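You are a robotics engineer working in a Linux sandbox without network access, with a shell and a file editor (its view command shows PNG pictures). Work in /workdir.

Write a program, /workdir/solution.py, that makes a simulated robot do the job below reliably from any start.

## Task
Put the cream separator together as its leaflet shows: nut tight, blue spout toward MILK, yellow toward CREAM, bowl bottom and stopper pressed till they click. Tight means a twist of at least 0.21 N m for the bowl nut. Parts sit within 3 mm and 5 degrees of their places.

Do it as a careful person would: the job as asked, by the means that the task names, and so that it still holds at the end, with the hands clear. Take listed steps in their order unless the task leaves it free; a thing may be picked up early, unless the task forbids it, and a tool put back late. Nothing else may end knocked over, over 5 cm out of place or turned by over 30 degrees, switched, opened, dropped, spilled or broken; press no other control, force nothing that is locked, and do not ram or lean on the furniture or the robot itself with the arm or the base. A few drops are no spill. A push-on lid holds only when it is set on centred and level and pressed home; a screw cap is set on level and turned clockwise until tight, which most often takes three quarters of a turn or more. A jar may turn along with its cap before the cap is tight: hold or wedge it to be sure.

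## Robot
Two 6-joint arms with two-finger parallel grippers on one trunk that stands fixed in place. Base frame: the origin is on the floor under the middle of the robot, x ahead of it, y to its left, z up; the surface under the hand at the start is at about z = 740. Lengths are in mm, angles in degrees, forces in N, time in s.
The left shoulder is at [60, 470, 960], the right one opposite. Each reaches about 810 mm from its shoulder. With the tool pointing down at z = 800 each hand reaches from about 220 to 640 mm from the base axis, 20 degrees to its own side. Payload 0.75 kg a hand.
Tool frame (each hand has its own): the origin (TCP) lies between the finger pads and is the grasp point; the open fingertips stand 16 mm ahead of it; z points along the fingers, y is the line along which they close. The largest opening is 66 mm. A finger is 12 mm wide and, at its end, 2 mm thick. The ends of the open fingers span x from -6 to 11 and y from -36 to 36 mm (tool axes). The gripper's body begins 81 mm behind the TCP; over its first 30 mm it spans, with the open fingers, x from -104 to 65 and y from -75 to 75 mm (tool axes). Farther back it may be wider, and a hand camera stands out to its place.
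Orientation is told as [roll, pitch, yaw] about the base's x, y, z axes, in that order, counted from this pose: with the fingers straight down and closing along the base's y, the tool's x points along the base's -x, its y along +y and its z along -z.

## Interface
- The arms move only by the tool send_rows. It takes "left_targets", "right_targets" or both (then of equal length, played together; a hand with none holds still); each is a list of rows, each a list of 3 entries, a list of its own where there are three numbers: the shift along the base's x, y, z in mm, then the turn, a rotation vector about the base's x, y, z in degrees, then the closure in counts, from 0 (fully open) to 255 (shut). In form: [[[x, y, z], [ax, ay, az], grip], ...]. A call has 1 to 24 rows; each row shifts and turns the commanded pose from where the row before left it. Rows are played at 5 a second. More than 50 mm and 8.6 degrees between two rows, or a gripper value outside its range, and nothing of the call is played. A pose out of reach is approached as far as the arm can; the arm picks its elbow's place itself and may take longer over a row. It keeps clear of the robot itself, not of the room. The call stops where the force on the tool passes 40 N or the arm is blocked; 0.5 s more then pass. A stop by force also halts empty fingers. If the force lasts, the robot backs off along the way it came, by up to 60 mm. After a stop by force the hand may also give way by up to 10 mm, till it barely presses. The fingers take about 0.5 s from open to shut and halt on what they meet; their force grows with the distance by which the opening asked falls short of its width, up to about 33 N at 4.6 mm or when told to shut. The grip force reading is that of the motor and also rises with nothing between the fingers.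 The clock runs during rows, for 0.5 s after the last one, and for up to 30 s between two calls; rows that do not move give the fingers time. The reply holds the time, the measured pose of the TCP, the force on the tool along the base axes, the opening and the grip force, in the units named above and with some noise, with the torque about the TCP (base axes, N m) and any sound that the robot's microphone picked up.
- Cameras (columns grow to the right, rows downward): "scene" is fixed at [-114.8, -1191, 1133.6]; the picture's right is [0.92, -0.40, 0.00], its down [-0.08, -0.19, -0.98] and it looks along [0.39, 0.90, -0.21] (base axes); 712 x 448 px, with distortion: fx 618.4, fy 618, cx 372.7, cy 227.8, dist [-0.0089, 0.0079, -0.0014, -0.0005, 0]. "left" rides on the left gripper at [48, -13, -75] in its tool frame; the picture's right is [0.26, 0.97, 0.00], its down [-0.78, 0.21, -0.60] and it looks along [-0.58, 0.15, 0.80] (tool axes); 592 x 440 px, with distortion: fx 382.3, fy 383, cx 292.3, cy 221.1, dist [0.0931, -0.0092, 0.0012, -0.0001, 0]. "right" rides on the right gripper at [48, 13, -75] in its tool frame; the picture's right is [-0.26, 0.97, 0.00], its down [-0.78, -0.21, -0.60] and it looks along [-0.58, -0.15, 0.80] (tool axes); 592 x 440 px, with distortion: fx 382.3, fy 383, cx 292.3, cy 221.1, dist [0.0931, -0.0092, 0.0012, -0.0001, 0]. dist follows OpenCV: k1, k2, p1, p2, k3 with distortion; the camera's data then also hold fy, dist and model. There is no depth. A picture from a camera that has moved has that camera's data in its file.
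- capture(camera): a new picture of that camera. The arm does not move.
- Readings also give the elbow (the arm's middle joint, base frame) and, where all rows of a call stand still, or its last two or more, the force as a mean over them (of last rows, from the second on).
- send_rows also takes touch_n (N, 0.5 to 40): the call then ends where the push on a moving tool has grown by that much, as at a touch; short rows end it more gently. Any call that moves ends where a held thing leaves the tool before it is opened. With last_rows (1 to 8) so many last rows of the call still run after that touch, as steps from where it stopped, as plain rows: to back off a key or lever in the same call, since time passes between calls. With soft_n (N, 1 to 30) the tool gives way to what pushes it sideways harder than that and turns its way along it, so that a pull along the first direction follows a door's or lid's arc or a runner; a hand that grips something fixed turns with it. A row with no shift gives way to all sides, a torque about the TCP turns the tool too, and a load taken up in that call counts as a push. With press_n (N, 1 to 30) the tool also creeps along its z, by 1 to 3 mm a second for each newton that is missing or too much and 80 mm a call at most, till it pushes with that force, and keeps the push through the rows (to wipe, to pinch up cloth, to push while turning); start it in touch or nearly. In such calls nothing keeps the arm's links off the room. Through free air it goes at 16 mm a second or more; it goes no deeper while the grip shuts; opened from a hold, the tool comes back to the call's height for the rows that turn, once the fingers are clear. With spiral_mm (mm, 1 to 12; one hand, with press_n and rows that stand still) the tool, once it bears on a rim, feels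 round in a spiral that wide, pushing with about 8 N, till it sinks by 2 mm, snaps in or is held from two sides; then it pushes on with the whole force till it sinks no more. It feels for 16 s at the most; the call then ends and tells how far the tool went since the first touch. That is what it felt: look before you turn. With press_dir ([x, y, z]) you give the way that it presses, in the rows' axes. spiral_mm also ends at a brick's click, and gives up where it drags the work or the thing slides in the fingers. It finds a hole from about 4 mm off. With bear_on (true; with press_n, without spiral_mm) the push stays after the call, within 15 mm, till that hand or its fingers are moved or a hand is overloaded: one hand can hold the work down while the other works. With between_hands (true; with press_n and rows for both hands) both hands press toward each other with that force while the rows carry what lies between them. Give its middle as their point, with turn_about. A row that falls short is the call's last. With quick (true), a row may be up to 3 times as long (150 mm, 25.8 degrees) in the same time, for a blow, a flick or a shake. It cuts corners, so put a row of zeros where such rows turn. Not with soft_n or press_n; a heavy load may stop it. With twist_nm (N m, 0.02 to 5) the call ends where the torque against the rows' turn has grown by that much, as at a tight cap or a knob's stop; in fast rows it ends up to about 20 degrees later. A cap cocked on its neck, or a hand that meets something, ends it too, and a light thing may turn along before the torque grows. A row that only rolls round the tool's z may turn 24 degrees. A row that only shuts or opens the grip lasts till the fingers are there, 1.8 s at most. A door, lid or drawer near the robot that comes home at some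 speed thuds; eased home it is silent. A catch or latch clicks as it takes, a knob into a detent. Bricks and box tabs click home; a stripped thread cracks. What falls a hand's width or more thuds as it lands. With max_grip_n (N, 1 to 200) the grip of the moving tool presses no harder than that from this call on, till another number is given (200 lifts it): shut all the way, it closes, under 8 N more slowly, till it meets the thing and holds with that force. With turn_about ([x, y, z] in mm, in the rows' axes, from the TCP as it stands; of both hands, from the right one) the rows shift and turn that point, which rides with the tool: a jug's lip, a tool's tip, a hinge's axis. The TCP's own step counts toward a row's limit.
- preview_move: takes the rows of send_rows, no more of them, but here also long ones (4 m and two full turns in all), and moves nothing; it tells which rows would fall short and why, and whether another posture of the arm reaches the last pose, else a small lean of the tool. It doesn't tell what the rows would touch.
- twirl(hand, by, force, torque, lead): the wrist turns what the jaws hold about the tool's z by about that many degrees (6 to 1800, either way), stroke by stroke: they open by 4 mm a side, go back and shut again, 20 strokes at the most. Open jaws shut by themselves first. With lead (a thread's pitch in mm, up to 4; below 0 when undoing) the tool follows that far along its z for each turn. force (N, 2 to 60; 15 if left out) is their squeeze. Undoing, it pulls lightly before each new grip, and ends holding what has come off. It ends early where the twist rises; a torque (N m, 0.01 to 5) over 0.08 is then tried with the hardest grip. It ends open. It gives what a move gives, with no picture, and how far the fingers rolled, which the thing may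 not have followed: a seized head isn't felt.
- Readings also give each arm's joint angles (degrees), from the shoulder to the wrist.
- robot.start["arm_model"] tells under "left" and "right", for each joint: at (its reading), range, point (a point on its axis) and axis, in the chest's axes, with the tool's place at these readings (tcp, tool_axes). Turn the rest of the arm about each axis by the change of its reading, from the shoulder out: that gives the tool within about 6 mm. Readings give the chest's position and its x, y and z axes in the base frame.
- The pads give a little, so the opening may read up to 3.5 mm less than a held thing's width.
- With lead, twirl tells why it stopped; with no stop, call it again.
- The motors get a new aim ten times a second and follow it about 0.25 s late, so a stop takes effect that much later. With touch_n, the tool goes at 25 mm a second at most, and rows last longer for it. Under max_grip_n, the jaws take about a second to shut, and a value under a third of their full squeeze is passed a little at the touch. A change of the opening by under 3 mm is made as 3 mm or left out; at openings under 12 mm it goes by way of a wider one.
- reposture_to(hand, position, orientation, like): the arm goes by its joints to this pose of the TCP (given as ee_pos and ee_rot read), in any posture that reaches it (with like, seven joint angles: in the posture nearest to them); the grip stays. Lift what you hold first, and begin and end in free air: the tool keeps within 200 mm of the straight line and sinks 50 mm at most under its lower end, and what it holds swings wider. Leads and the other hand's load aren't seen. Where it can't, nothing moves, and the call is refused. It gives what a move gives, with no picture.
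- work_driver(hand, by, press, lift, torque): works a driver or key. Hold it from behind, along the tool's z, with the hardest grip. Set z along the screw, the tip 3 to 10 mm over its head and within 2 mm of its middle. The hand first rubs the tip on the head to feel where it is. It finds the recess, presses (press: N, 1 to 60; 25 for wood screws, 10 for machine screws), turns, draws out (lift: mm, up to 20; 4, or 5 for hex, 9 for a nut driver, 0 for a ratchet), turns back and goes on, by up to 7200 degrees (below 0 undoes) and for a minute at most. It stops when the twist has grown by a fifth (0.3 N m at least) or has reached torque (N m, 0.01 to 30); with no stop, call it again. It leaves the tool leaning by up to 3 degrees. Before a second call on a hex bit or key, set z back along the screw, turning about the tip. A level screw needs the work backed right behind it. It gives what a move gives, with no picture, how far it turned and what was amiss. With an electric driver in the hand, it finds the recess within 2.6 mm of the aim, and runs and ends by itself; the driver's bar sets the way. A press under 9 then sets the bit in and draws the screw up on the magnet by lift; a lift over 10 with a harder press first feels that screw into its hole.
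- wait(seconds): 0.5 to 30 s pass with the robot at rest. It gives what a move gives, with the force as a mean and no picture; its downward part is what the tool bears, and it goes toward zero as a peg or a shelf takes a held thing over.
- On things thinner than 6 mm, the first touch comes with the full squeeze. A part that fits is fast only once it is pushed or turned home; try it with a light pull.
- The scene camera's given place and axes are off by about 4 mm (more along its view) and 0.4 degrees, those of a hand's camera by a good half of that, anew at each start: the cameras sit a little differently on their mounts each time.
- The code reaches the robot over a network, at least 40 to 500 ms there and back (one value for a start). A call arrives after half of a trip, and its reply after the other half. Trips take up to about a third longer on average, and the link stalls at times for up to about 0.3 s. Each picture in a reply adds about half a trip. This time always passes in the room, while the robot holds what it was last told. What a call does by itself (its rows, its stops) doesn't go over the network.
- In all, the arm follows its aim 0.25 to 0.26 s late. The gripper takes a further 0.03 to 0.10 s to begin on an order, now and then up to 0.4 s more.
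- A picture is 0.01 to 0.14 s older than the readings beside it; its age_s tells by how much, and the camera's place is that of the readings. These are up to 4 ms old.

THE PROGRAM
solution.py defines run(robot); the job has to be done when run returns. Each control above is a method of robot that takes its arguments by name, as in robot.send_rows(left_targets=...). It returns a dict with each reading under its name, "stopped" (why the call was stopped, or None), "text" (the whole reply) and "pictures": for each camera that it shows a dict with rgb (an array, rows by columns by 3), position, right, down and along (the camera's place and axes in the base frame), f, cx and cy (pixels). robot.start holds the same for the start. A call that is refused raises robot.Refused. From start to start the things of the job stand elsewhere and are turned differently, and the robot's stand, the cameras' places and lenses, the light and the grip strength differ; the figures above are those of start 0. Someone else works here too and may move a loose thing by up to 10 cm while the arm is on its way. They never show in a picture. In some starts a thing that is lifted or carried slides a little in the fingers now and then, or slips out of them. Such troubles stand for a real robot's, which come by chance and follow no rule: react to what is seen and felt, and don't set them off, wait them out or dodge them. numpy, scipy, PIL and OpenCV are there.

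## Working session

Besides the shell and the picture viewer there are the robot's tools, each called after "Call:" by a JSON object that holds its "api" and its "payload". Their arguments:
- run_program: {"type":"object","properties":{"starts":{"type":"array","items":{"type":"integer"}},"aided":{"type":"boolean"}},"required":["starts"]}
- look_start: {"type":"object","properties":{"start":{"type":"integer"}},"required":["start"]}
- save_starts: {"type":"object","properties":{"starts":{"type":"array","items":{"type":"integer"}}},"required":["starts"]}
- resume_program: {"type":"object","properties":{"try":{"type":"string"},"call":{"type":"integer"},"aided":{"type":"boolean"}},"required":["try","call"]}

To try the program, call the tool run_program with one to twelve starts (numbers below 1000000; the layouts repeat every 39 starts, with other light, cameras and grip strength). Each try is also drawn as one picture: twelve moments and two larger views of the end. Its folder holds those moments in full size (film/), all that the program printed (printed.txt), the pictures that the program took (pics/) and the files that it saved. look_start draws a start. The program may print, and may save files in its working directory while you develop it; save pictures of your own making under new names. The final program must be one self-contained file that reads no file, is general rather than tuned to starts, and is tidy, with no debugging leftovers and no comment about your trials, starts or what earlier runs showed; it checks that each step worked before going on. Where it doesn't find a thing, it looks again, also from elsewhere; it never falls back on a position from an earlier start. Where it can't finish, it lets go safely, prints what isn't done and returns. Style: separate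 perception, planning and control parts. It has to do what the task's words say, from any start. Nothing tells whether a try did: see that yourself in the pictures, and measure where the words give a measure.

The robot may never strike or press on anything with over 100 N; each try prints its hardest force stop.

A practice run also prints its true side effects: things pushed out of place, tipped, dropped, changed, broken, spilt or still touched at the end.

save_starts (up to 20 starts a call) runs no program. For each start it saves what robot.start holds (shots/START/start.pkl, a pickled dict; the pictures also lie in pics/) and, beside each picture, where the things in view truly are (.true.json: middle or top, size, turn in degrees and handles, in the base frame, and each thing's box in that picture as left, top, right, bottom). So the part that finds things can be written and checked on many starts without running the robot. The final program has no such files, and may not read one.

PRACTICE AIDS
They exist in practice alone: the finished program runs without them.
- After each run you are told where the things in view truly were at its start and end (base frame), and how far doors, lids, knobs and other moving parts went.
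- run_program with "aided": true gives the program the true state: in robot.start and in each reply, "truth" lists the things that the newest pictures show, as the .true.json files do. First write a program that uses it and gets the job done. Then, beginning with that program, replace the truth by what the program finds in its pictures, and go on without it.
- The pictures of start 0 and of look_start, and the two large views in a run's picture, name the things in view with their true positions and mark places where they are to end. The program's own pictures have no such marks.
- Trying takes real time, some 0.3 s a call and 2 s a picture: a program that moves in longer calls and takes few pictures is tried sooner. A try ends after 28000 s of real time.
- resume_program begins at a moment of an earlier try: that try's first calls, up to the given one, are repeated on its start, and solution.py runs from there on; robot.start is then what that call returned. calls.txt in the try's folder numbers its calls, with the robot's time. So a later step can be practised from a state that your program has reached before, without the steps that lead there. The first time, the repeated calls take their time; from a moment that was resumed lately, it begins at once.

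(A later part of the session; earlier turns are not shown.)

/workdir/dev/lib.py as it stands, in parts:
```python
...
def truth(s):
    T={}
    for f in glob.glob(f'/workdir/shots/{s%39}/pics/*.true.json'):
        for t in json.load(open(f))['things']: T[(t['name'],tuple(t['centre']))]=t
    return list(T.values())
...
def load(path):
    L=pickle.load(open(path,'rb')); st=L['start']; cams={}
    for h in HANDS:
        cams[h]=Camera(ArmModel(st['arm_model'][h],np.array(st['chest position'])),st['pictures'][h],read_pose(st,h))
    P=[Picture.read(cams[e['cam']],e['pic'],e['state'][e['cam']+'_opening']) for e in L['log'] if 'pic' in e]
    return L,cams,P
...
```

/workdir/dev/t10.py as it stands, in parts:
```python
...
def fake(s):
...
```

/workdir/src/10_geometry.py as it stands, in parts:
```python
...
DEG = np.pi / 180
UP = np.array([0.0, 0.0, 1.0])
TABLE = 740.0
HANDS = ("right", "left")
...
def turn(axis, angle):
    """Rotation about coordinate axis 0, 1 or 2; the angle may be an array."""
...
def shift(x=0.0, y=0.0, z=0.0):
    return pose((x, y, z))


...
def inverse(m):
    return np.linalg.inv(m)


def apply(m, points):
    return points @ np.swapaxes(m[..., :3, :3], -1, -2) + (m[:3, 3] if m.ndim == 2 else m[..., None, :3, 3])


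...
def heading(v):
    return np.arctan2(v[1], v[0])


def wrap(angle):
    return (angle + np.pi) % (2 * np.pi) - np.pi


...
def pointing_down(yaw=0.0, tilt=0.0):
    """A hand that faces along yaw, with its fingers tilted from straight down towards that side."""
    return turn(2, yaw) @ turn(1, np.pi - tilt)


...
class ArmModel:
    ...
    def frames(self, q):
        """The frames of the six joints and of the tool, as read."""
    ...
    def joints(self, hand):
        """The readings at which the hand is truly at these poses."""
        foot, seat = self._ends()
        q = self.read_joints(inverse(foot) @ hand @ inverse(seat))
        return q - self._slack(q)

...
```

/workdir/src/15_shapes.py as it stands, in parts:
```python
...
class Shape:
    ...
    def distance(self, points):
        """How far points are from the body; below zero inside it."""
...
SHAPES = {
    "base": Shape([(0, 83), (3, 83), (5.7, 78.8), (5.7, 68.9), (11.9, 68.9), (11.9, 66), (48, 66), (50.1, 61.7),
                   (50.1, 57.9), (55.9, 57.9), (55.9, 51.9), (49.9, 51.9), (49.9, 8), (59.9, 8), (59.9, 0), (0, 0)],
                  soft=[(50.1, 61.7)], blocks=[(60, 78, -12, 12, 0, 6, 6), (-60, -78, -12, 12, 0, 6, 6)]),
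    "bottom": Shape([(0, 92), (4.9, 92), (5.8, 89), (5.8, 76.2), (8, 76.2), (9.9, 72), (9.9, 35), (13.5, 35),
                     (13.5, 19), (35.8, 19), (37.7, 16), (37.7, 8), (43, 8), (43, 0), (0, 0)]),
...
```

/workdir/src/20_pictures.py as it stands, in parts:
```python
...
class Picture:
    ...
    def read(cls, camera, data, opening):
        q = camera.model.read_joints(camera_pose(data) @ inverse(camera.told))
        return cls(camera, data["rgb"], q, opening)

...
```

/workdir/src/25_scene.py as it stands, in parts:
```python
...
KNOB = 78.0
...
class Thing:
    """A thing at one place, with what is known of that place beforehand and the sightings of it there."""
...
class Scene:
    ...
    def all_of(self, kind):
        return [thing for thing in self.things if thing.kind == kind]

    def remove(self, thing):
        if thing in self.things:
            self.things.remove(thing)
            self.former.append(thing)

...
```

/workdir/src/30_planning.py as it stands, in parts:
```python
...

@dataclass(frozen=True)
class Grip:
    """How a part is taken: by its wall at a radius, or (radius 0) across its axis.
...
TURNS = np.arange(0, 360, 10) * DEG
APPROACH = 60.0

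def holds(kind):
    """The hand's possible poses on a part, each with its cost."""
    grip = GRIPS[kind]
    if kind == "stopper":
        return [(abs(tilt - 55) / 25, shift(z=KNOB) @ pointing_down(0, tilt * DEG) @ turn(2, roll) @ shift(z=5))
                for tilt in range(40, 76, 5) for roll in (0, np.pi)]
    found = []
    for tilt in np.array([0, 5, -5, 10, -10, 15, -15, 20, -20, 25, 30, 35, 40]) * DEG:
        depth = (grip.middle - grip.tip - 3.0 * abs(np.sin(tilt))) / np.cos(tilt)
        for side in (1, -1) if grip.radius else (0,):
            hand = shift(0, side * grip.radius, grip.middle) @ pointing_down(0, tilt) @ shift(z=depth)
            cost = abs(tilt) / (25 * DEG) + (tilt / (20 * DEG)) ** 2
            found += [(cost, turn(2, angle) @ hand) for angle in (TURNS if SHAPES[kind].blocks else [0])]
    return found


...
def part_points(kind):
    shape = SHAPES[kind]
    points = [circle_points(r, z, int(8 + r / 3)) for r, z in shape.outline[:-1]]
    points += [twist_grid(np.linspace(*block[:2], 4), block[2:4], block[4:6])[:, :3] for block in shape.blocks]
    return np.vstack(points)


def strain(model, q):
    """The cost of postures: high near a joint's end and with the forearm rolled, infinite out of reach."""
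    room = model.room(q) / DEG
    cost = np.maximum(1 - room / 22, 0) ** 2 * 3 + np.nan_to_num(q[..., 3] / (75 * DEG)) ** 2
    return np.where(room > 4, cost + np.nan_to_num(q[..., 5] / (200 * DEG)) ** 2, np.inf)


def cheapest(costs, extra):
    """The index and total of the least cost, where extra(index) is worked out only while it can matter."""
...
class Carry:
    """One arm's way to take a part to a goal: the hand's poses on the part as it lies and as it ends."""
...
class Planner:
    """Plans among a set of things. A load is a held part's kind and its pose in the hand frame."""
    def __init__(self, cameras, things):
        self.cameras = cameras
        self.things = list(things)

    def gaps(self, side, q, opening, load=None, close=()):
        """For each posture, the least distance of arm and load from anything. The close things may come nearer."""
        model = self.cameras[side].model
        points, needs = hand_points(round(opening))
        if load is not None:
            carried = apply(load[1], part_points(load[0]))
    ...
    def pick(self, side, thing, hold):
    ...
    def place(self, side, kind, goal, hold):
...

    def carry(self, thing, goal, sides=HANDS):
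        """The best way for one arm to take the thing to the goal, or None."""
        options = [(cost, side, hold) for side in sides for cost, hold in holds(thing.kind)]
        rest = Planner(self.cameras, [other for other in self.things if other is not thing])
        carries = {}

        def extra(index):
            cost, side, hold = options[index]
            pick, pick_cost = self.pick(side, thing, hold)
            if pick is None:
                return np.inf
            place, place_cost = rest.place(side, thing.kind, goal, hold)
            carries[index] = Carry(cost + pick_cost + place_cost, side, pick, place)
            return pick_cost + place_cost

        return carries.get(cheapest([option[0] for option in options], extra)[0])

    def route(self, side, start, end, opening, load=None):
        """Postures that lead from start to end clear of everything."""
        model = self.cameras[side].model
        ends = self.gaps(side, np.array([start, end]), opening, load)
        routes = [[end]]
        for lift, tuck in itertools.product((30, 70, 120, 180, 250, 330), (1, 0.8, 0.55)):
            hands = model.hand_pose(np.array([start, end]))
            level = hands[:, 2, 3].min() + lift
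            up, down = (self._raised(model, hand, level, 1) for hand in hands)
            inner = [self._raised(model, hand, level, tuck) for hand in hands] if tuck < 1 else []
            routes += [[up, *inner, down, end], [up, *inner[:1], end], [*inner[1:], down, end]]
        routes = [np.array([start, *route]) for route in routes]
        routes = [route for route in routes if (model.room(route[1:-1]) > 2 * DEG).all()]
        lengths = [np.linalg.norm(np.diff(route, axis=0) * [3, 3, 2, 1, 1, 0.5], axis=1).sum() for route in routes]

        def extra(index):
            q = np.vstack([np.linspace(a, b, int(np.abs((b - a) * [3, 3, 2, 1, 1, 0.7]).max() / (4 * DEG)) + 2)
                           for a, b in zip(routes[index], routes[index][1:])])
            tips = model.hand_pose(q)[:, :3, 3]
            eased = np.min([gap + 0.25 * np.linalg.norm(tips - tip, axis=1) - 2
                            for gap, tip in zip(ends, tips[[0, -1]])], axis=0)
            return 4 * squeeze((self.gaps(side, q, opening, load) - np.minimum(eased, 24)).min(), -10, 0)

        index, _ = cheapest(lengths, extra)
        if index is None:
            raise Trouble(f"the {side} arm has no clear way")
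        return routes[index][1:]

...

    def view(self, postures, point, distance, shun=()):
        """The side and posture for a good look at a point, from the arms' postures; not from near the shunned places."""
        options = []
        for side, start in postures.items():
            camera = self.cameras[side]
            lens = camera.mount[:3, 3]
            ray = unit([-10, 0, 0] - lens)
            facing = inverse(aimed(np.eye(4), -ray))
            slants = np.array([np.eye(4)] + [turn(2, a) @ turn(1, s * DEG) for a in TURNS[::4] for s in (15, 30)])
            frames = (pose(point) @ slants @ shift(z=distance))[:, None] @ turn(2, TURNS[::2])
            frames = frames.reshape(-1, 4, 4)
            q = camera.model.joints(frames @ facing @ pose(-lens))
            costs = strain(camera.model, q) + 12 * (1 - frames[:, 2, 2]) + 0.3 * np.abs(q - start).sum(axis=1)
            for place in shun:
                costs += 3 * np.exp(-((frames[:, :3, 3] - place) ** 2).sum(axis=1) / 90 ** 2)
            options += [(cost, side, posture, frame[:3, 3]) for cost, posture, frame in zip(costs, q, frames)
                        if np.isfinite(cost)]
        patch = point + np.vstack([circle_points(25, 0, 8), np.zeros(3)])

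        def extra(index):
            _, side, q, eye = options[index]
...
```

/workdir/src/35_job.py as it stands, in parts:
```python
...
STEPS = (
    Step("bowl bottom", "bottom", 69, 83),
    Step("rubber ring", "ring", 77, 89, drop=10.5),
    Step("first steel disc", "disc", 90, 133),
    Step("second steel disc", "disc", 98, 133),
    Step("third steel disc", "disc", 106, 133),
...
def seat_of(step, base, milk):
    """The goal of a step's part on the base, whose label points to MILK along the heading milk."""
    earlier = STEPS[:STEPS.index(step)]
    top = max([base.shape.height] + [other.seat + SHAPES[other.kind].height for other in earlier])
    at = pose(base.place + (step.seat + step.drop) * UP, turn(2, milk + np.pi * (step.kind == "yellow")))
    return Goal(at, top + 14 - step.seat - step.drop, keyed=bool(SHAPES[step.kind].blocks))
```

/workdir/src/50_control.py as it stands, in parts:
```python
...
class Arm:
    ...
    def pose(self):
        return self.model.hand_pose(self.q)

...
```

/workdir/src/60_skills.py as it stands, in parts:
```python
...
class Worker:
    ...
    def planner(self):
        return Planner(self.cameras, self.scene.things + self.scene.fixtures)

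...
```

```bash
cd /workdir; export OMP_NUM_THREADS=1
cat dev/t10.py; cat dev/sheet.py; cat runs/008_start7/notes.txt | head -30 | cut -c1-400; ls runs/008_start7 runs/008_start7/pics
```

```text
from lib import *
from t2 import TN
def fake(s):
    st=pickle.load(open(f'shots/{s}/start.pkl','rb')); cams={}
    for h in HANDS: cams[h]=Camera(ArmModel(st['arm_model'][h],np.array(st['chest position'])),st['pictures'][h],read_pose(st,h))
    T=truth(s); things=[]; rng=np.random.default_rng(s)
    hold={0:(260,0),18:(260,-100)}.get(s) or [t['centre'][:2] for t in T if 'holder' in t['name']][0]
    base=Thing('base',pose([hold[0]+160,hold[1],740]),None); things+=[base,Thing('leaflet',pose(base.place+[195,0,0]),None)]
    for t in T:
        if t['name'] in NAMES:
            n,c=objects([t])[0]; th=Thing(n,pose(c,turn(2,t['yaw']*DEG+np.pi*(n=='blue'))),None); th.brass='brass' in t['name']; things.append(th)
            if n=='ring': things.append(Thing('rest',pose(c-[0,0,9]),None))
        if t['name']=='can stopper':
            for k in range(50):
                at=pose(t['centre'])@turn(2,rng.uniform(0,7))@turn(1,t['tilt']*DEG)@shift(z=-44)
                if all(o.shape.distance(apply(inverse(o.pose)@at,part_points('stopper'))).min()>0 for o in things): break
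            things.append(Thing('stopper',at,None))
    return cams,things,base
if __name__=='__main__':
  for s in [int(a) for a in sys.argv[1:]] or range(39):
    cams,things,base=fake(s); out=[]; t0=time.time(); base.placed=True
    for step in STEPS:
        c=[t for t in things if t.kind==step.kind and not t.placed and getattr(t,'brass',False)==('brass' in step.name)]
        goal=seat_of(step,base,np.pi/2)
        if c:
            th=c[0]; pl=Planner(cams,things).carry(th,goal); things.remove(th)
            out.append(f"{step.kind[:3]}:"+(f"{pl.side[0].upper()}{np.arccos(-pl.place[2,2])/DEG:.0f}/{pl.cost:.1f}" if pl else '--'))
        n=Thing(step.kind,goal.pose,None); n.placed=True; things.append(n)
    print(s,base.place[:2].astype(int),' '.join(out),f'{time.time()-t0:.0f}s')
import pickle,sys,numpy as np,cv2
def sheet(ims,cols,path,labels=None,scale=1):
    out=[]
    for i,im in enumerate(ims):
        im=np.ascontiguousarray(im)
        if scale!=1: im=cv2.resize(im,None,fx=scale,fy=scale,interpolation=cv2.INTER_AREA if scale<1 else cv2.INTER_CUBIC)
        if labels: cv2.putText(im,str(labels[i]),(3,16),0,.55,(0,255,0),2)
        out.append(im)
    H=max(o.shape[0] for o in out);W=max(o.shape[1] for o in out)
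    out=[cv2.copyMakeBorder(o,0,H-o.shape[0],0,W-o.shape[1],0) for o in out]
    while len(out)%cols: out.append(out[0]*0)
    cv2.imwrite(path,np.vstack([np.hstack(out[i:i+cols]) for i in range(0,len(out),cols)])[:,:,::-1])
[24] survey missing=[] milk=None things=[('base', array([ 422., -101.,  740.]), 2), ('bottom', array([280.,   6., 740.]), 2), ('ring', array([306., 157., 748.]), 2), ('disc', array([437., 120., 740.]), 4), ('disc', array([390.,  22., 740.]), 3), ('disc', array([432., 274., 740.]), 2), ('disc', array([556., 270., 740.]), 2), ('hood', array([546., 143., 740.]), 3), ('nut', array([566., -22., 740.]),
[24] checkpoint survey call=24 t=53.77
[34] at grip miss=[-1.91 -1.94 -5.14 -0.48  0.17 -0.06]
[35] closed miss=[-1.57 -2.45 -5.15 -0.52  0.08  0.04] opening=19.40 width=19.80
[37] in hand support=0.71 share=0.49 moved=[-0.71 -0.53  0.25  0.27 -0.33 -0.  ] opening=19.40
[38] hover miss=[ 0.03  1.89  1.56 -0.38 -0.27 -0.11]
[39] in hand support=0.69 share=0.49 moved=[-0.02 -0.01 -0.03 -0.06  0.01 -0.  ] opening=19.40
[40] down z=90 miss=[-0.76  0.39  1.11  0.35  0.21 -0.05] f=[4.7, 4.5, -3.1]
[41] down z=85 miss=[-1.49  0.72 -0.91 -0.01  0.25  0.37] f=[1.4, -0.6, -1.9]
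[41] checkpoint entry call=41 t=85.49
[42] down z=78 miss=[-0.31  0.04 -0.2  -0.05 -0.1   0.29] f=[-0.2, 0.0, -2.2] qlead=[-0.28  1.05  0.39 -0.19 -0.22  0.31]
[43] down z=74 miss=[ 0.19 -0.61  0.3   0.09 -0.09  0.09] f=[0.9, 1.2, -0.6] qlead=[-0.22  1.25  0.18  0.14  0.01  0.46]
[44] down z=72 miss=[-0.18 -0.23 -0.92 -0.06  0.04 -0.01] f=[-1.8, -2.3, -3.4] qlead=[ 0.2   1.19 -0.56  0.15 -0.1   0.3 ]
[45] down z=70 miss=[-0.04 -0.29  0.19  0.09 -0.09 -0.01] f=[1.0, 0.4, 9.6] qlead=[0.22 1.36 0.2  0.13 0.06 0.33]
[46] down z=69 miss=[ 0.06 -0.19  1.29  0.09 -0.09 -0.01] f=[-3.4, -4.2, 3.3] qlead=[ 0.24  1.58 -0.6   0.13  0.21  0.33]
[47] push miss=[ 0.06 -0.19  1.39  0.09 -0.09 -0.01] f=[-3.6, -5.1, 4.4] tq=[-0.21, 0.0, -0.02] qlead=[ 0.24  1.8  -0.39  0.14 -0.22  0.32] q=[45.03 40.43 66.5   0.18 76.19 -4.11]
[48] push miss=[ 0.16 -0.09  1.29  0.09 -0.09 -0.01] f=[-3.3, -5.3, 8.9] tq=[-0.26, 0.11, 0.01] qlead=[ 0.24  1.98 -0.14  0.14 -0.65  0.32] q=[45.03 40.47 66.45  0.18 76.2  -4.11]
[49] push miss=[ 0.38  0.04  1.2   0.17 -0.15 -0.01] f=[-6.6, -8.8, 13.3] tq=[-0.24, 0.11, 0.02] qlead=[ 0.26  2.22 -0.01  0.13 -0.92  0.33] q=[45.02 40.44 66.51  0.19 76.07 -4.12]
[50] push miss=[ 1.22  1.11  0.52  0.4  -0.35 -0.11] f=[-5.3, -5.6, 14.7] tq=[-0.3, 0.12, -0.01] qlead=[ 0.25  2.36  0.21  0.1  -0.98  0.23] q=[45.03 40.54 66.47  0.22 75.72 -4.02]
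[51] push miss=[ 1.56  1.56  0.13  0.55 -0.48 -0.11] f=[-6.3, -7.7, 19.8] tq=[-0.25, 0.14, -0.04] qlead=[ 0.25  2.61  0.28  0.09 -1.1   0.23] q=[45.03 40.52 66.58  0.23 75.43 -4.02]
[52] push miss=[ 1.78  1.68 -0.26  0.63 -0.54 -0.11] f=[-6.2, -8.1, 19.2] tq=[-0.28, 0.08, -0.01] qlead=[ 0.26  2.85  0.36  0.08 -1.32  0.25] q=[45.02 40.51 66.66  0.24 75.25 -4.04]
[53] reply heard=snap
[53] push miss=[ 1.47  0.59 -1.86  0.63 -0.54 -0.41] f=[-7.7, -9.5, 25.5] tq=[-0.56, 0.18, -0.06] qlead=[ 0.32  3.19  0.01  0.07 -1.31  0.01] q=[44.95 40.41 67.18  0.25 74.84 -3.81]
[54] push miss=[ 1.58  0.58 -1.86  0.57 -0.61 -0.4 ] f=[-10.6, -12.1, 27.7] tq=[-0.6, 0.19, -0.03] qlead=[ 0.29  3.42  0.18  0.18 -1.71 -0.05] q=[44.98 40.42 67.16  0.15 74.84 -3.75]
[55] push miss=[ 1.69  0.58 -1.86  0.57 -0.61 -0.4 ] f=[-12.6, -13.1, 31.6] tq=[-0.69, 0.21, -0.06] qlead=[ 0.3   3.65  0.36  0.18 -2.12 -0.04] q=[44.98 40.43 67.13  0.15 74.85 -3.76]
[56] reply stopped=stopped in row 1 (right hand): the force on the tool passed its limit at 42 N (the readings are from after the stop); the commanded pose is now the measured one stops_so_far=1, the hardest at 42 N stopped_in_row_1_(right_hand)=the force on the tool passed its limit at 42 N (the readings are from after the stop); the commanded pose is now the measured one
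[56] push miss=[ 1.1   0.71 -1.85  0.65 -0.67 -0.4 ] f=[-2.1, -0.7, 3.7] tq=[0.03, -0.14, 0.0] qlead=[0. 0. 0. 0. 0. 0.] q=[45.03 40.28 67.41  0.16 74.63 -3.71]
[57] in hand support=0.63 share=0.48 moved=[-1.52 -1.95  1.86 -1.01  0.67 -0.  ] opening=19.40
[58] reply stops_so_far=1, the hardest at 42 N
[58] eased f=[-2.1, -2.5, -10.7] qlead=[-0.03 -1.06 -0.42  0.01  0.08 -0.04]
runs/008_start7:
calls.pkl
calls.txt
ck_entry.pkl
ck_survey.pkl
film
film.png
n0037_in_hand.jpg
n0039_in_hand.jpg
n0057_in_hand.jpg
notes.txt
pics
printed.txt
solution.py

runs/008_start7/pics:
000_left.json
000_left.png
000_right.json
000_right.png
000_scene.json
000_scene.png
004_right.json
004_right.png
006_right.json
006_right.png
008_right.json
008_right.png
011_right.json
011_right.png
013_right.json
013_right.png
016_right.json
016_right.png
020_left.json
020_left.png
022_left.json
022_left.png
024_left.json
024_left.png
027_left.json
027_left.png
029_left.json
029_left.png
033_right.json
033_right.png
045_right.json
045_right.png
048_right.json
048_right.png
068_right.json
068_right.png
073_right.json
073_right.png
```

```bash
cd /workdir; export OMP_NUM_THREADS=1; python - <<'E'
s=open('src/30_planning.py').read()
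s=s.replace('''        return [(abs(tilt - 55) / 25, shift(z=KNOB) @ pointing_down(0, tilt * DEG) @ turn(2, roll) @ shift(z=5))
                for tilt in range(40, 76, 5) for roll in (0, np.pi)]''','''        return [(abs(tilt - 50) / 30, shift(z=KNOB) @ pointing_down(0, tilt * DEG) @ turn(2, roll) @ shift(z=5))
                for tilt in (40, 45, 50, 55, 60, 65, 70, 80, 90, 100) for roll in (0, np.pi)]''')
s=s.replace("def holds(kind):","@cache\ndef holds(kind):")
s=s.replace('''@dataclass
class Goal:''','''@dataclass(eq=False)
class Goal:''')
s=s.replace('''        self.cameras = cameras
        self.things = list(things)

    def gaps''','''        self.cameras = cameras
        self.things = list(things)
        self.ends = {}

    def changed(self, without=(), added=()):
        return Planner(self.cameras, [thing for thing in self.things if thing not in without] + list(added))

    def gaps''')
a=s.index('    def carry(self'); b=s.index('    def route(self')
s=s[:a]+'''    def carry(self, thing, goal, sides=HANDS):
        """The best way for one arm to take the thing to the goal, or None."""
        options = [(side, n, *option) for side in sides for n, option in enumerate(holds(thing.kind))]
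        rest = self.changed(without=[thing])
        if thing not in self.things:
            self.things.append(thing)
        plan = {thing: lambda side, hold: self.pick(side, thing, hold),
                goal: lambda side, hold: rest.place(side, thing.kind, goal, hold)}
        carries = {}

        def extra(index):
            side, n, cost, hold = options[index]
            for end in sorted(plan, key=lambda end: (end, side, n) not in self.ends):
                if (end, side, n) not in self.ends:
                    self.ends[end, side, n] = plan[end](side, hold)
                if self.ends[end, side, n][0] is None:
                    return np.inf
            (pick, pick_cost), (place, place_cost) = (self.ends[end, side, n] for end in plan)
            carries[index] = Carry(cost + pick_cost + place_cost, side, pick, place)
            return pick_cost + place_cost

        return carries.get(cheapest([option[2] for option in options], extra)[0])

    def pick_cost(self, thing):
        """The cost of the best way to take the thing at all."""
        options = [(cost, side, hold) for side in HANDS for cost, hold in holds(thing.kind)]
        return cheapest([option[0] for option in options],
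                        lambda k: self.pick(options[k][1], thing, options[k][2])[1])[1]

    def free_spots(self, thing, area):
        """Poses in which the thing could be set down within the area's outline, well clear of all else."""
        x, y = (np.arange(low, high, 30.0) for low, high in zip(area.min(axis=(0, 1)), area.max(axis=(0, 1))))
        places = [np.r_[p, TABLE] for p in itertools.product(x, y) if cv2.pointPolygonTest(area, p, False) > 0]
        middle = apply(thing.pose, np.array([0, 0, thing.shape.height / 2]))
        centred = shift(*-middle[:2], -TABLE) @ thing.pose
        turns = TURNS[::3] if thing.shape.blocks or thing.kind == "stopper" else np.zeros(1)
        spots = (np.array([pose(place) for place in places])[:, None] @ turn(2, turns) @ centred).reshape(-1, 4, 4)
        points, room = apply(spots, part_points(thing.kind)), np.full(len(spots), np.inf)
        for other in self.things:
            if other is not thing:
                room = np.minimum(room, other.shape.distance(apply(inverse(other.pose), points)).min(axis=1))
        return spots[room > 22], room[room > 22]

    def _ease(self, side, kind, poses):
        """A quick guess, with nothing in the way, at the cost of taking hold of a part at each of these poses."""
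        model = self.cameras[side].model
        options = [option for option in holds(kind) if option[0] < 3.3]
        hands = np.array([hold for _, hold in options])
        costs = np.array([cost for cost, _ in options])
        if kind == "stopper":
            poses = poses @ turn(2, np.arctan2(poses[:, 2, 1], poses[:, 2, 0]) + np.pi)
        elif SHAPES[kind].blocks:
            hands, costs = hands[::7], costs[::7]
        else:
            hands, costs = (turn(2, TURNS[::3])[:, None] @ hands).reshape(-1, 4, 4), np.tile(costs, len(TURNS[::3]))
        return (strain(model, model.joints(poses[:, None] @ hands @ shift(z=-APPROACH))) + costs).min(axis=1)

    def relay(self, thing, goal, area, later):
        """The best spot to set a thing down, from where it can go to the goal by the later planner.

        Returns the cost of both ways, the spot and the carry to it; or None.
        """
        spots, room = self.changed(added=later.things).free_spots(thing, area)
        ease = {side: self._ease(side, thing.kind, spots) for side in HANDS}
        first = {side: self._ease(side, thing.kind, thing.pose[None])[0] for side in HANDS}
        second = {side: self._ease(side, thing.kind, goal.pose[None])[0] if thing.kind != "stopper" else 0
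                  for side in HANDS}
        guess = (np.min([ease[side] + first[side] for side in HANDS], axis=0)
                 + np.min([ease[side] + second[side] for side in HANDS], axis=0)
                 + 2 * np.maximum(1 - room / 90, 0) + np.linalg.norm(spots[:, :3, 3] - thing.place, axis=1) / 600)
        later, found = later.changed(without=[thing]), []
        for attempt in range(14):
            index = guess.argmin()
            if not np.isfinite(guess[index]) or (found and attempt > 3):
                break
            spot, moved = Goal(spots[index], 35, bool(thing.shape.blocks)), Thing(thing.kind, spots[index], None)
            guess += 2.5 * np.exp(-(np.linalg.norm((spots - spot.pose)[:, :3] * [40, 40, 40, 1], axis=(1, 2)) / 70) ** 2)
            onward = later.carry(moved, goal)
            later.things.remove(moved)
            there = onward and self.carry(thing, spot)
            if there:
                found.append((there.cost + onward.cost, spot, there))
        return min(found, key=lambda option: option[0], default=None)

'''+s[b:]
s=s.replace("def view(self, postures, point, distance, shun=()):","def view(self, postures, point, distance, shun=(), side_on=UP):")
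s=s.replace("for s in (15, 30)])","for s in (15, 30, 50)])")
s=s.replace("12 * (1 - frames[:, 2, 2])","12 * (1 - frames[:, :3, 2] @ side_on)")
open('src/30_planning.py','w').write(s)
E
cat > dev/t15.py <<'E'
from t10 import *
for s in [int(a) for a in sys.argv[1:]] or range(39):
    cams,things,base=fake(s); out=[]; t0=time.time(); base.placed=True
    area=cv2.convexHull(np.array([t.place[:2] for t in things if t.kind!='leaflet'],np.float32))
    for step in STEPS:
        c=[t for t in things if t.kind==step.kind and not t.placed and getattr(t,'brass',False)==('brass' in step.name)]
        goal=seat_of(step,base,np.pi/2)
        if c:
            th=c[0]; P=Planner(cams,things); pl=P.carry(th,goal)
            out.append(f"{step.kind[:3]}:"+(f"{pl.side[0].upper()}{np.arccos(-pl.place[2,2])/DEG:.0f}/{pl.cost:.1f}" if pl else '--'))
            if not pl or pl.cost>4:
                r=P.relay(th,goal,area,P)
                out[-1]+=f'>{r[0]:.1f}{r[2].side[0]}' if r else f'>XX({P.pick_cost(th):.0f})'
            things.remove(th)
        n=Thing(step.kind,goal.pose,None); n.placed=True; things.append(n)
    print(s,base.place[:2].astype(int),' '.join(out),f'{time.time()-t0:.0f}s',flush=True)
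E
(python dev/t15.py $(seq 0 19) > /tmp/a.txt 2>&1 &  python dev/t15.py $(seq 20 38) > /tmp/b.txt 2>&1; wait; cat /tmp/a.txt /tmp/b.txt)
```

```text
0 [420   0] bot:L5/0.6 dis:L10/0.7 dis:L10/0.8 dis:L20/2.1 dis:L10/0.7 hoo:L25/3.5 blu:R0/0.9 yel:R0/0.2 cha:R10/1.4 flo:R15/1.3 can:R10/0.9 sto:-->XX(inf) 8s
1 [420 -50] bot:R10/0.9 rin:L15/1.8 dis:L20/2.0 dis:L20/2.2 dis:L20/2.3 dis:L20/1.9 hoo:L25/2.6 nut:L20/3.1 blu:R0/0.8 yel:R0/0.0 cha:R5/0.5 flo:R15/1.2 can:R0/0.1 sto:-->XX(inf) 11s
2 [ 420 -150] bot:R0/0.0 rin:R25/4.1>0.0l dis:R10/1.2 dis:L40/7.4>1.5l dis:L40/7.3>3.7l dis:L40/7.4>0.1l hoo:R20/2.3 nut:R10/1.5 blu:R0/0.7 yel:R0/0.0 cha:R0/0.0 flo:R0/0.0 can:R0/0.4 sto:R100/5.6>4.0r 9s
3 [ 420 -100] bot:R0/0.0 rin:R20/3.3 dis:R15/2.7 dis:L30/4.4>0.0l dis:L30/4.3>0.1l dis:L30/4.3>0.1l hoo:L35/4.7>1.5l nut:-->XX(inf) blu:R0/0.8 yel:R0/0.0 cha:R0/0.0 flo:R20/2.5 can:R0/0.0 sto:L50/0.9 13s
4 [ 420 -100] bot:R5/0.5 rin:L25/4.3>0.1l dis:L30/3.9 dis:L30/3.9 dis:L30/4.3>0.5l dis:L30/4.3>0.5l hoo:L35/5.0>0.4l nut:R10/1.0 blu:R0/0.8 yel:R0/0.0 cha:R0/0.0 flo:R0/0.2 can:R0/0.0 sto:-->XX(inf) 12s
5 [420 -50] bot:R10/1.0 rin:L15/1.7 dis:R25/4.2>4.2r dis:L20/2.5 dis:L20/2.2 dis:L20/1.9 hoo:L25/2.6 nut:R0/0.1 blu:R0/0.8 yel:R0/0.0 cha:R5/0.3 flo:R10/0.9 can:R0/0.5 sto:-->XX(inf) 12s
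6 [ 420 -150] bot:R0/0.0 rin:R20/3.2 dis:R10/1.3 dis:R25/3.4 dis:L40/7.4>0.2l dis:L40/7.3>3.5l hoo:-->1.4l nut:L40/7.1>0.4l blu:R0/0.8 yel:R0/0.1 cha:R0/0.0 flo:-->XX(inf) can:R0/0.0 sto:-->XX(inf) 20s
7 [ 420 -100] bot:R0/0.0 rin:R25/4.2>0.0l dis:R10/1.1 dis:L30/4.3>0.1l dis:L30/4.3>0.0l dis:L30/4.2>0.1l hoo:L35/4.9>0.5l nut:L40/7.4>8.4l blu:R0/0.8 yel:R0/0.0 cha:R0/0.0 flo:R0/0.2 can:R0/0.0 sto:-->XX(inf) 14s
8 [470 -50] bot:R15/1.9 rin:L20/3.0 dis:R25/4.0>4.8r dis:L30/4.0>0.8l dis:L30/4.1>0.8l dis:L30/4.0 hoo:L30/3.8 nut:L25/3.4 blu:R0/0.8 yel:R0/0.2 cha:R10/1.1 flo:R15/1.2 can:R10/0.7 sto:L50/2.5 4s
9 [ 420 -100] bot:R0/0.2 rin:L25/4.3>0.0l dis:L30/3.8 dis:L30/4.3>0.3l dis:L30/4.3>0.3l dis:L30/4.1>0.8l hoo:L35/4.8>0.8l nut:R0/0.2 blu:R0/0.8 yel:R0/0.2 cha:R0/0.1 flo:R20/3.5 can:R0/0.0 sto:-->XX(inf) 13s
10 [ 420 -100] bot:R0/0.1 rin:R20/3.9 dis:R10/2.2 dis:L30/3.9 dis:L30/4.4>0.2l dis:L30/4.3>0.2l hoo:L35/4.9>0.3l nut:-->XX(inf) blu:R0/0.7 yel:R0/0.2 cha:R0/0.0 flo:-->XX(inf) can:R0/0.0 sto:-->XX(inf) 25s
11 [ 420 -200] bot:R0/0.0 rin:R0/0.1 dis:R20/3.3 dis:R15/1.7 dis:-->1.4l dis:-->4.9l hoo:-->0.9l nut:R0/0.8 blu:R0/0.8 yel:R0/0.0 cha:R0/0.0 flo:R0/0.1 can:R0/0.0 sto:-->XX(inf) 10s
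12 [ 420 -150] bot:R0/0.0 rin:R0/1.4 dis:L40/7.4>5.4l dis:L40/7.4>0.4l dis:L40/7.4>0.4l dis:L40/7.5>0.7l hoo:R10/0.9 nut:L40/7.1>3.2l blu:R0/0.8 yel:R0/0.0 cha:R0/0.2 flo:R0/0.1 can:R0/0.0 sto:-->XX(inf) 11s
13 [420   0] bot:L5/0.6 rin:L0/0.1 dis:L10/0.7 dis:L10/0.7 dis:L40/7.8>8.8l dis:L10/0.7 hoo:L15/1.2 nut:L10/0.9 blu:R5/1.3 yel:R0/0.3 cha:R10/1.3 flo:L20/6.8>7.6l can:R10/0.9 sto:-->XX(inf) 11s
14 [ 470 -100] bot:L35/6.0>XX(0) rin:R30/5.1>5.4r dis:R35/6.2>4.1l dis:-->XX(inf) dis:L40/6.5>3.7l dis:L40/6.4>5.9l hoo:L40/6.6>6.1l nut:R10/2.9 blu:R0/0.8 yel:R0/0.0 cha:R5/0.3 flo:-->XX(inf) can:R0/0.2 sto:R100/4.8>3.2l 16s
15 [ 420 -100] bot:R0/0.1 rin:L25/4.2>0.1l dis:R10/1.0 dis:L30/4.2>0.3l dis:L30/4.3>0.3l dis:L30/3.8 hoo:L35/4.7>1.5l nut:L35/6.3>7.3l blu:R0/0.8 yel:R0/0.0 cha:R0/0.0 flo:R5/1.1 can:R0/0.2 sto:-->XX(inf) 13s
16 [ 470 -250] bot:R0/0.1 rin:R0/0.0 dis:R10/0.9 dis:R30/5.6>4.0l dis:R25/4.1>4.0l dis:-->4.3l hoo:R25/3.2 nut:R0/0.0 blu:R0/0.7 yel:R0/0.0 cha:R0/0.0 flo:-->XX(inf) can:R0/0.0 sto:-->XX(inf) 14s
17 [ 470 -200] bot:R0/0.0 rin:R0/1.5 dis:R5/1.0 dis:R25/3.9 dis:-->0.9l dis:-->1.4l hoo:-->3.6l nut:-->1.0l blu:R0/0.7 yel:R0/0.0 cha:R0/0.0 flo:R0/0.0 can:R0/0.5 sto:-->XX(inf) 7s
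18 [ 420 -100] bot:R0/0.1 rin:L25/4.3>0.0l dis:R0/0.8 dis:L30/4.3>0.1l dis:L30/4.3>0.1l dis:L30/4.1>0.3l hoo:L35/4.8>0.7l nut:L30/4.3>4.6l blu:R0/0.8 yel:R0/0.0 cha:R0/0.2 flo:R20/3.8 can:R0/0.0 sto:-->XX(inf) 15s
19 [ 420 -200] bot:R0/0.0 rin:R5/1.5 dis:R25/4.1>4.1l dis:R10/0.9 dis:-->0.5l dis:R0/0.5 hoo:-->0.3l nut:R20/2.3 blu:R0/0.8 yel:R0/0.0 cha:R0/0.0 flo:-->XX(inf) can:R0/0.0 sto:-->XX(inf) 25s
20 [ 420 -300] bot:R0/0.0 rin:R0/0.0 dis:R0/0.0 dis:R0/0.1 dis:R10/1.7 dis:R25/3.6 hoo:-->XX(7) nut:R5/0.8 blu:R0/0.7 yel:R0/0.2 cha:R0/0.0 flo:R0/0.2 can:R0/0.0 sto:-->XX(inf) 10s
21 [ 420 -200] bot:R0/0.0 rin:R10/1.8 dis:R15/1.9 dis:-->4.4l dis:R5/0.6 dis:R10/0.8 hoo:R25/4.3>1.1l nut:-->0.8l blu:R0/0.8 yel:R0/0.0 cha:R0/0.0 flo:R0/0.1 can:R0/0.0 sto:-->XX(inf) 11s
22 [ 420 -100] bot:L30/3.7 rin:R10/1.7 dis:R10/1.4 dis:L30/4.3>0.5l dis:L30/4.4>0.5l dis:L30/4.3>1.2l hoo:L35/4.8>4.5l nut:R0/0.0 blu:R0/0.8 yel:R0/0.0 cha:R0/0.0 flo:R15/1.8 can:R0/0.0 sto:-->XX(inf) 11s
23 [ 420 -100] bot:R0/0.0 rin:L25/4.3>0.0l dis:L30/4.6>4.0l dis:L30/4.3>0.1l dis:L30/4.4>0.1l dis:L30/3.9 hoo:L35/5.0>0.1l nut:R15/2.3 blu:R0/0.8 yel:R0/0.0 cha:R0/0.2 flo:R5/1.2 can:R0/0.0 sto:-->XX(inf) 12s
24 [470 -50] bot:R10/0.8 rin:L20/3.0 dis:L30/3.8 dis:-->XX(inf) dis:L30/3.5 dis:L30/4.0 hoo:L30/4.4>1.2l nut:L25/3.4 blu:R0/0.8 yel:R0/0.2 cha:R10/1.0 flo:R20/2.9 can:R10/0.7 sto:-->XX(inf) 10s
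25 [ 470 -150] bot:R0/0.0 rin:R15/2.1 dis:R10/1.0 dis:-->0.7l dis:-->0.6l dis:-->4.6l hoo:R30/5.5>5.1l nut:-->XX(inf) blu:R0/0.8 yel:R0/0.0 cha:R0/0.0 flo:R20/4.2>4.2r can:R10/1.7 sto:-->XX(inf) 17s
26 [ 420 -100] bot:R0/0.2 rin:L25/4.2>0.0l dis:R10/1.7 dis:L30/4.0>0.9l dis:L30/4.3>0.1l dis:L30/4.2>0.1l hoo:L35/4.6>2.3l nut:R0/0.1 blu:R0/0.8 yel:R0/0.0 cha:R0/0.1 flo:-->XX(inf) can:R0/0.0 sto:-->XX(inf) 18s
27 [420   0] bot:L5/0.6 rin:L0/0.1 dis:R20/2.9 dis:L10/0.7 dis:L10/0.8 dis:L10/0.7 hoo:L15/1.2 nut:L20/2.7 blu:R0/0.9 yel:R0/0.3 cha:R10/1.4 flo:R40/8.3>10.1r can:R10/0.9 sto:-->XX(inf) 12s
28 [ 420 -100] bot:R0/0.1 rin:L25/4.2>0.0l dis:R5/0.8 dis:L30/4.3>0.1l dis:L30/4.5>0.3l dis:L30/4.0>0.6l hoo:L35/4.9>0.4l nut:L35/5.1>5.8l blu:R0/0.7 yel:R0/0.0 cha:R0/0.0 flo:-->XX(inf) can:R0/0.0 sto:L80/3.1 14s
29 [ 420 -100] bot:R0/0.1 rin:L25/4.3>0.0l dis:R10/1.2 dis:R10/1.2 dis:L30/4.3>0.2l dis:L30/3.8 hoo:L35/5.1>0.0l nut:L40/6.8>7.9l blu:R0/0.8 yel:R0/0.0 cha:R0/0.2 flo:R0/0.2 can:R0/0.0 sto:-->XX(inf) 13s
30 [ 420 -100] bot:R0/0.1 rin:L25/4.3>0.0l dis:L30/3.9 dis:L30/4.3>0.1l dis:L30/4.3>0.1l dis:L30/3.8 hoo:L35/4.9>0.5l nut:R5/0.5 blu:R0/0.8 yel:R0/0.1 cha:R0/0.0 flo:R0/0.3 can:R0/0.0 sto:-->XX(inf) 6s
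31 [ 420 -100] bot:R0/0.2 rin:L25/4.3>3.8l dis:R15/2.1 dis:L30/4.3>0.8l dis:L30/4.2>0.8l dis:L30/4.5>0.6l hoo:R20/2.5 nut:R10/2.5 blu:R0/0.8 yel:R0/0.0 cha:R0/0.0 flo:R15/1.8 can:R0/0.0 sto:-->XX(inf) 12s
32 [ 470 -100] bot:R0/0.1 rin:L35/5.8>0.1l dis:-->XX(inf) dis:R35/6.3>0.5l dis:L40/6.5>0.4l dis:L40/6.4>2.8l hoo:L40/6.7>3.1l nut:L35/6.4>2.4l blu:R0/0.8 yel:R0/0.0 cha:R5/0.3 flo:R10/1.3 can:R15/2.0 sto:-->XX(inf) 11s
33 [ 420 -150] bot:R0/0.0 rin:R0/1.1 dis:L40/7.5>1.2l dis:L40/7.4>0.2l dis:L40/7.5>0.6l dis:L40/7.5>1.0l hoo:R5/0.3 nut:-->XX(inf) blu:R0/0.8 yel:R0/0.0 cha:R0/0.0 flo:R0/0.1 can:R0/0.0 sto:-->XX(inf) 16s
34 [ 470 -150] bot:R0/0.0 rin:R10/1.7 dis:R10/1.2 dis:R35/6.4>0.9l dis:-->1.0l dis:-->5.2l hoo:-->2.8l nut:-->XX(inf) blu:R0/0.7 yel:R0/0.0 cha:R0/0.0 flo:-->XX(inf) can:R0/0.0 sto:R90/5.2>3.7r 18s
35 [ 420 -100] bot:R0/0.2 rin:L25/4.2>0.0l dis:R5/1.8 dis:R20/3.1 dis:L30/4.4>0.0l dis:L30/4.3>0.0l hoo:L35/4.9>0.5l nut:L40/9.0>10.2l blu:R0/0.8 yel:R0/0.0 cha:R0/0.0 flo:R5/0.7 can:R0/0.0 sto:-->XX(inf) 14s
36 [ 420 -150] bot:R0/0.0 rin:R25/4.4>0.0l dis:R5/0.6 dis:R30/5.0>0.1l dis:L40/7.3>0.1l dis:L40/7.4>0.1l hoo:R25/4.0>3.8l nut:R5/1.0 blu:R0/0.8 yel:R0/0.0 cha:R0/0.1 flo:-->XX(inf) can:R0/0.0 sto:L60/1.2 14s
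37 [ 470 -150] bot:R0/0.0 rin:R20/3.0 dis:R25/3.7 dis:R10/1.4 dis:-->0.4l dis:-->0.4l hoo:-->2.0l nut:R5/2.1 blu:R0/0.8 yel:R0/0.1 cha:R0/0.0 flo:-->XX(inf) can:R0/0.0 sto:R50/0.6 10s
38 [420 -50] bot:R5/0.5 rin:L15/1.7 dis:L25/3.7 dis:L20/2.2 dis:L20/2.3 dis:L20/1.9 hoo:L25/2.6 nut:-->XX(inf) blu:R0/0.8 yel:R0/0.0 cha:R5/0.5 flo:R15/1.6 can:R0/0.1 sto:-->XX(inf) 21s
```

```bash
cd /workdir; export OMP_NUM_THREADS=1; cat > dev/t16.py <<'E'
from t10 import *
for s in [int(a) for a in sys.argv[1:]] or range(39):
    cams,things,base=fake(s); out=[]; t0=time.time(); base.placed=True
    small=[t for t in things if t.kind in('nut','float','stopper')]; rows={t:[] for t in small}
    for k,step in enumerate(STEPS):
        for t in small:
            if not t.placed and t in things and k in (0,1,2,6,7,8,9,10,11,12,13): rows[t].append(Planner(cams,things).pick_cost(t))
        c=[t for t in things if t.kind==step.kind and not t.placed and getattr(t,'brass',False)==('brass' in step.name)]
        if c: things.remove(c[0])
        n=Thing(step.kind,seat_of(step,base,np.pi/2).pose,None); n.placed=True; things.append(n)
    print(s,base.place[:2].astype(int),' | '.join(f"{t.kind[:3]} {(t.place-base.place)[:2].astype(int)} "+''.join('-' if not np.isfinite(c) else str(min(9,int(c))) for c in rows[t]) for t in small),flush=True)
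E
(python dev/t16.py $(seq 0 19) > /tmp/a.txt 2>&1 &  python dev/t16.py $(seq 20 38) > /tmp/b.txt 2>&1; wait; cat /tmp/a.txt /tmp/b.txt)
```

```text
0 [420   0] flo [ 210 -311] 111111111 | sto [ -14 -100] -----------
1 [420 -50] flo [ 161 -174] 111111111 | nut [-62  59] 01112 | sto [183  22] 2----------
2 [ 420 -150] flo [ 123 -264] 000000000 | nut [139 -11] 11111 | sto [-128 -107] 22222223333
3 [ 420 -100] flo [158 -91] 111111122 | nut [56 83] 2---- | sto [90 65] 00000000000
4 [ 420 -100] flo [ 138 -145] 000000000 | nut [134 -65] 11111 | sto [-125   65] 111111-----
5 [420 -50] flo [ 150 -159] 000000000 | nut [-133  -67] 00000 | sto [-2 87] 111122-----
6 [ 420 -150] flo [135  14] 111111--- | nut [ 83 379] 00000 | sto [-85  33] -----------
7 [ 420 -100] flo [ 135 -145] 000000000 | nut [144  78] 77997 | sto [ 71 148] 33---------
8 [470 -50] flo [ 137 -237] 000000000 | nut [148 377] 00000 | sto [171  32] ----0011111
9 [ 420 -100] flo [143   6] 222222333 | nut [ 94 -78] 00000 | sto [-214  -61] -----------
10 [ 420 -100] flo [136  40] 235555--- | nut [-79 -51] 014-- | sto [ -22 -117] 1111-------
11 [ 420 -200] flo [ 114 -103] 000000000 | nut [121  22] 00000 | sto [67 42] 222222-----
12 [ 420 -150] flo [ 133 -201] 000000000 | nut [244 386] 33333 | sto [ 143 -130] 111233-----
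13 [420   0] flo [97 60] 111233366 | nut [-35 325] 00000 | sto [184 -93] -----------
14 [ 470 -100] flo [135 -23] 2333337-- | nut [-83 -45] 01112 | sto [-143  146] 11122222222
15 [ 420 -100] flo [ 163 -136] 111111111 | nut [70 71] 2---6 | sto [-105   58] 444444-----
16 [ 470 -250] flo [138  84] 2222222-- | nut [-176  117] 00000 | sto [-102   98] -----------
17 [ 470 -200] flo [  69 -244] 000000000 | nut [ 26 324] 00000 | sto [83 85] -----------
18 [ 420 -100] flo [-27 159] 000000000 | nut [-78  28] 01224 | sto [160  68] 001111-----
19 [ 420 -200] flo [-79  43] 0000223-- | nut [167  46] 22222 | sto [42 67] 1000000----
20 [ 420 -300] flo [146 -47] 000000000 | nut [126 133] 00000 | sto [  80 -130] 112--------
21 [ 420 -200] flo [ 122 -178] 000000000 | nut [ 15 366] 00000 | sto [ 81 -29] 1111111----
22 [ 420 -100] flo [144 -30] 111111111 | nut [-127   71] 00000 | sto [149  50] 000000-----
23 [ 420 -100] flo [149 -87] 111111111 | nut [130  -6] 12222 | sto [-10 173] 123344-----
24 [470 -50] flo [ 161 -131] 222222222 | nut [107 296] 00000 | sto [-78 -63] -----------
25 [ 470 -150] flo [139 -17] 222222344 | nut [156  56] 66--- | sto [66 60] -----------
26 [ 420 -100] flo [137  17] 2222337-- | nut [-122  -59] 00000 | sto [-47  48] 133--------
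27 [420   0] flo [ 260 -296] 777777777 | nut [-36  76] 01112 | sto [ 43 142] 444--------
28 [ 420 -100] flo [104  56] 256677--- | nut [245 287] 55555 | sto [-67 207] 11111111111
29 [ 420 -100] flo [ 135 -147] 000000000 | nut [71 68] 25556 | sto [-212  -65] -----------
30 [ 420 -100] flo [ 152 -179] 000000000 | nut [ 83 -68] 00000 | sto [162 -84] 222233-----
31 [ 420 -100] flo [150 -53] 111111111 | nut [-74 -68] 00112 | sto [-139   81] 111222-----
32 [ 470 -100] flo [ 135 -118] 111111111 | nut [ -4 119] 11112 | sto [-110 -102] -----------
33 [ 420 -150] flo [ 134 -156] 000000000 | nut [47 66] 0---- | sto [-134  -77] -----------
34 [ 470 -150] flo [81 69] 2-------- | nut [146  57] ----- | sto [  63 -157] 22222223333
35 [ 420 -100] flo [129 -74] 000000000 | nut [105  56] 46779 | sto [-136   11] -----------
36 [ 420 -150] flo [99 59] 1114----- | nut [123  -3] 00001 | sto [-133    5] 10000000000
37 [ 470 -150] flo [92 63] 2-------- | nut [-23 109] 01112 | sto [  -4 -238] 33333333330
38 [420 -50] flo [ 241 -318] 111111111 | nut [-71 -41] 344-- | sto [-87  -4] -----------
```

```bash
cd /workdir; export OMP_NUM_THREADS=1; cat dev/t5.py; ls /tmp/sc*.pkl; python - <<'E'
import sys; sys.path.insert(0,'dev')
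from lib import *
for s in (0,1,5,8,13,16,20,24,7):
    print(s,[t for t in truth(s) if t['name']=='can stopper'][:1])
E
```

```text
from lib import *
def report(scene,s,verbose=False):
    T=objects(truth(s)); out=[]
    for t in truth(s):
        if t['name']=='can stopper': T.append(['stopper',np.array(t['centre'])]); tilt=t['tilt']
    E=[]
    for n,c in T:
        c2=[t.place if n!='stopper' else apply(t.pose,np.array([0,0,44.])) for t in scene.all_of(n)]
        e=min([x-c for x in c2],key=np.linalg.norm) if c2 else np.full(3,99.)
        if np.linalg.norm(e)>25: out.append(f'MISSING {n} {c}')
        else: E.append((n,c,e))
    A=np.array([[[1,0,-c[1]],[0,1,c[0]]] for n,c,e in E]).reshape(-1,3); b=np.array([e[:2] for n,c,e in E]).ravel()
    x=np.linalg.lstsq(A,b,rcond=None)[0]; r=(b-A@x).reshape(-1,2)
    print(s,'gauge',x[:2],round(x[2]/DEG,2),'rms',r.std().round(2),'max',np.abs(r).max().round(1),E[np.abs(r).max(1).argmax()][0],out,'base',[t.place[:2].round() for t in scene.all_of('base')],'ring',[t.place[2].round(1) for t in scene.all_of('ring')],'stop',[(round(lean(t.pose)/DEG,1),tilt) for t in scene.all_of('stopper')])
    print('   ',' '.join(f'{t.kind}{len(t.sightings)}:{max(x.support for x in t.sightings):.2f}' for t in scene.things if t.sightings))
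if __name__=='__main__':
  for s in [int(a) for a in sys.argv[1:]] or (39,40,44,47,52,55,59,63):
    L,cams,P=load(f'runs/007_start{s}/log.pkl'); t0=time.time()
    for h,c in cams.items(): c.find_mount([p for p in P if p.camera is c])
    sc=Scene(list(cams.values())); sc.survey(P); report(sc,s); print('    time',round(time.time()-t0,1))
    b=sc.all_of('base')[0]; m=milk_heading(b,P); lf=find_leaflet(b,P)
    print('    milk',m and round(m/DEG,1),'leaflet',lf.place-b.place,round(heading(lf.pose[:3,0])/DEG,1),'nozzles',[round(wrap(heading(sc.all_of(NAMES[t['name']])[0].pose[:3,0])-t['yaw']*DEG-np.pi*('blue' in t['name']))/DEG,1) for t in truth(s) if 'spout' in t['name']])
    pickle.dump((sc,P),open(f'/tmp/sc{s}.pkl','wb'))
/tmp/sc39.pkl
/tmp/sc40.pkl
/tmp/sc44.pkl
/tmp/sc47.pkl
/tmp/sc52.pkl
/tmp/sc55.pkl
/tmp/sc59.pkl
/tmp/sc63.pkl
0 [{'name': 'can stopper', 'centre': [448.0, -88.0, 750.0], 'size': [22.0, 22.0, 88.0], 'yaw': -121.0, 'tilt': 91, 'foot_top_z': [737.0, 764.0]}]
1 [{'name': 'can stopper', 'centre': [564.0, -46.0, 751.0], 'size': [22.0, 22.0, 88.0], 'yaw': -63.0, 'tilt': 91, 'foot_top_z': [736.0, 766.0]}]
5 [{'name': 'can stopper', 'centre': [378.0, 18.0, 750.0], 'size': [22.0, 22.0, 88.0], 'yaw': -75.0, 'tilt': 91, 'foot_top_z': [737.0, 764.0], 'box': [209, 43, 234, 135]}]
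8 [{'name': 'can stopper', 'centre': [613.0, 16.0, 750.0], 'size': [22.0, 22.0, 88.0], 'yaw': 79.0, 'tilt': 91, 'foot_top_z': [737.0, 764.0]}]
13 [{'name': 'can stopper', 'centre': [593.0, -51.0, 750.0], 'size': [22.0, 22.0, 88.0], 'yaw': -9.0, 'tilt': 91, 'foot_top_z': [737.0, 764.0]}]
16 [{'name': 'can stopper', 'centre': [338.0, -184.0, 750.0], 'size': [22.0, 22.0, 88.0], 'yaw': -88.0, 'tilt': 91, 'foot_top_z': [737.0, 764.0]}]
20 [{'name': 'can stopper', 'centre': [484.0, -390.0, 751.0], 'size': [22.0, 22.0, 88.0], 'yaw': 119.0, 'tilt': 91, 'foot_top_z': [735.0, 767.0]}]
24 [{'name': 'can stopper', 'centre': [362.0, -81.0, 750.0], 'size': [22.0, 22.0, 88.0], 'yaw': -171.0, 'tilt': 91, 'foot_top_z': [737.0, 764.0]}]
7 [{'name': 'can stopper', 'centre': [477.0, 7.0, 751.0], 'size': [22.0, 22.0, 88.0], 'yaw': -135.0, 'tilt': 91, 'foot_top_z': [739.0, 763.0], 'box': [151, 121, 201, 145]}]
```

```bash
cd /workdir; export OMP_NUM_THREADS=1; cat > /tmp/x.py <<'E'
import sys; sys.path.insert(0,'dev')
from lib import *
for s in (39,40,44,47,52,55,59,63):
    sc,P=pickle.load(open(f'/tmp/sc{s}.pkl','rb')); t=sc.all_of('stopper')[0]
    y=[t for t in truth(s) if t['name']=='can stopper'][0]['yaw']
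    print(s,heading(t.pose[:3,2])/DEG,y,wrap(heading(t.pose[:3,2])-y*DEG)/DEG)
E
python /tmp/x.py
```

```text
39 154.2014278539799 -121.0 -84.79857214602009Traceback (most recent call last):
  File "/tmp/x.py", line 4, in <module>
    sc,P=pickle.load(open(f'/tmp/sc{s}.pkl','rb')); t=sc.all_of('stopper')[0]
                                                      ~~~~~~~~~~~~~~~~~~~~^^^
IndexError: list index out of range
```

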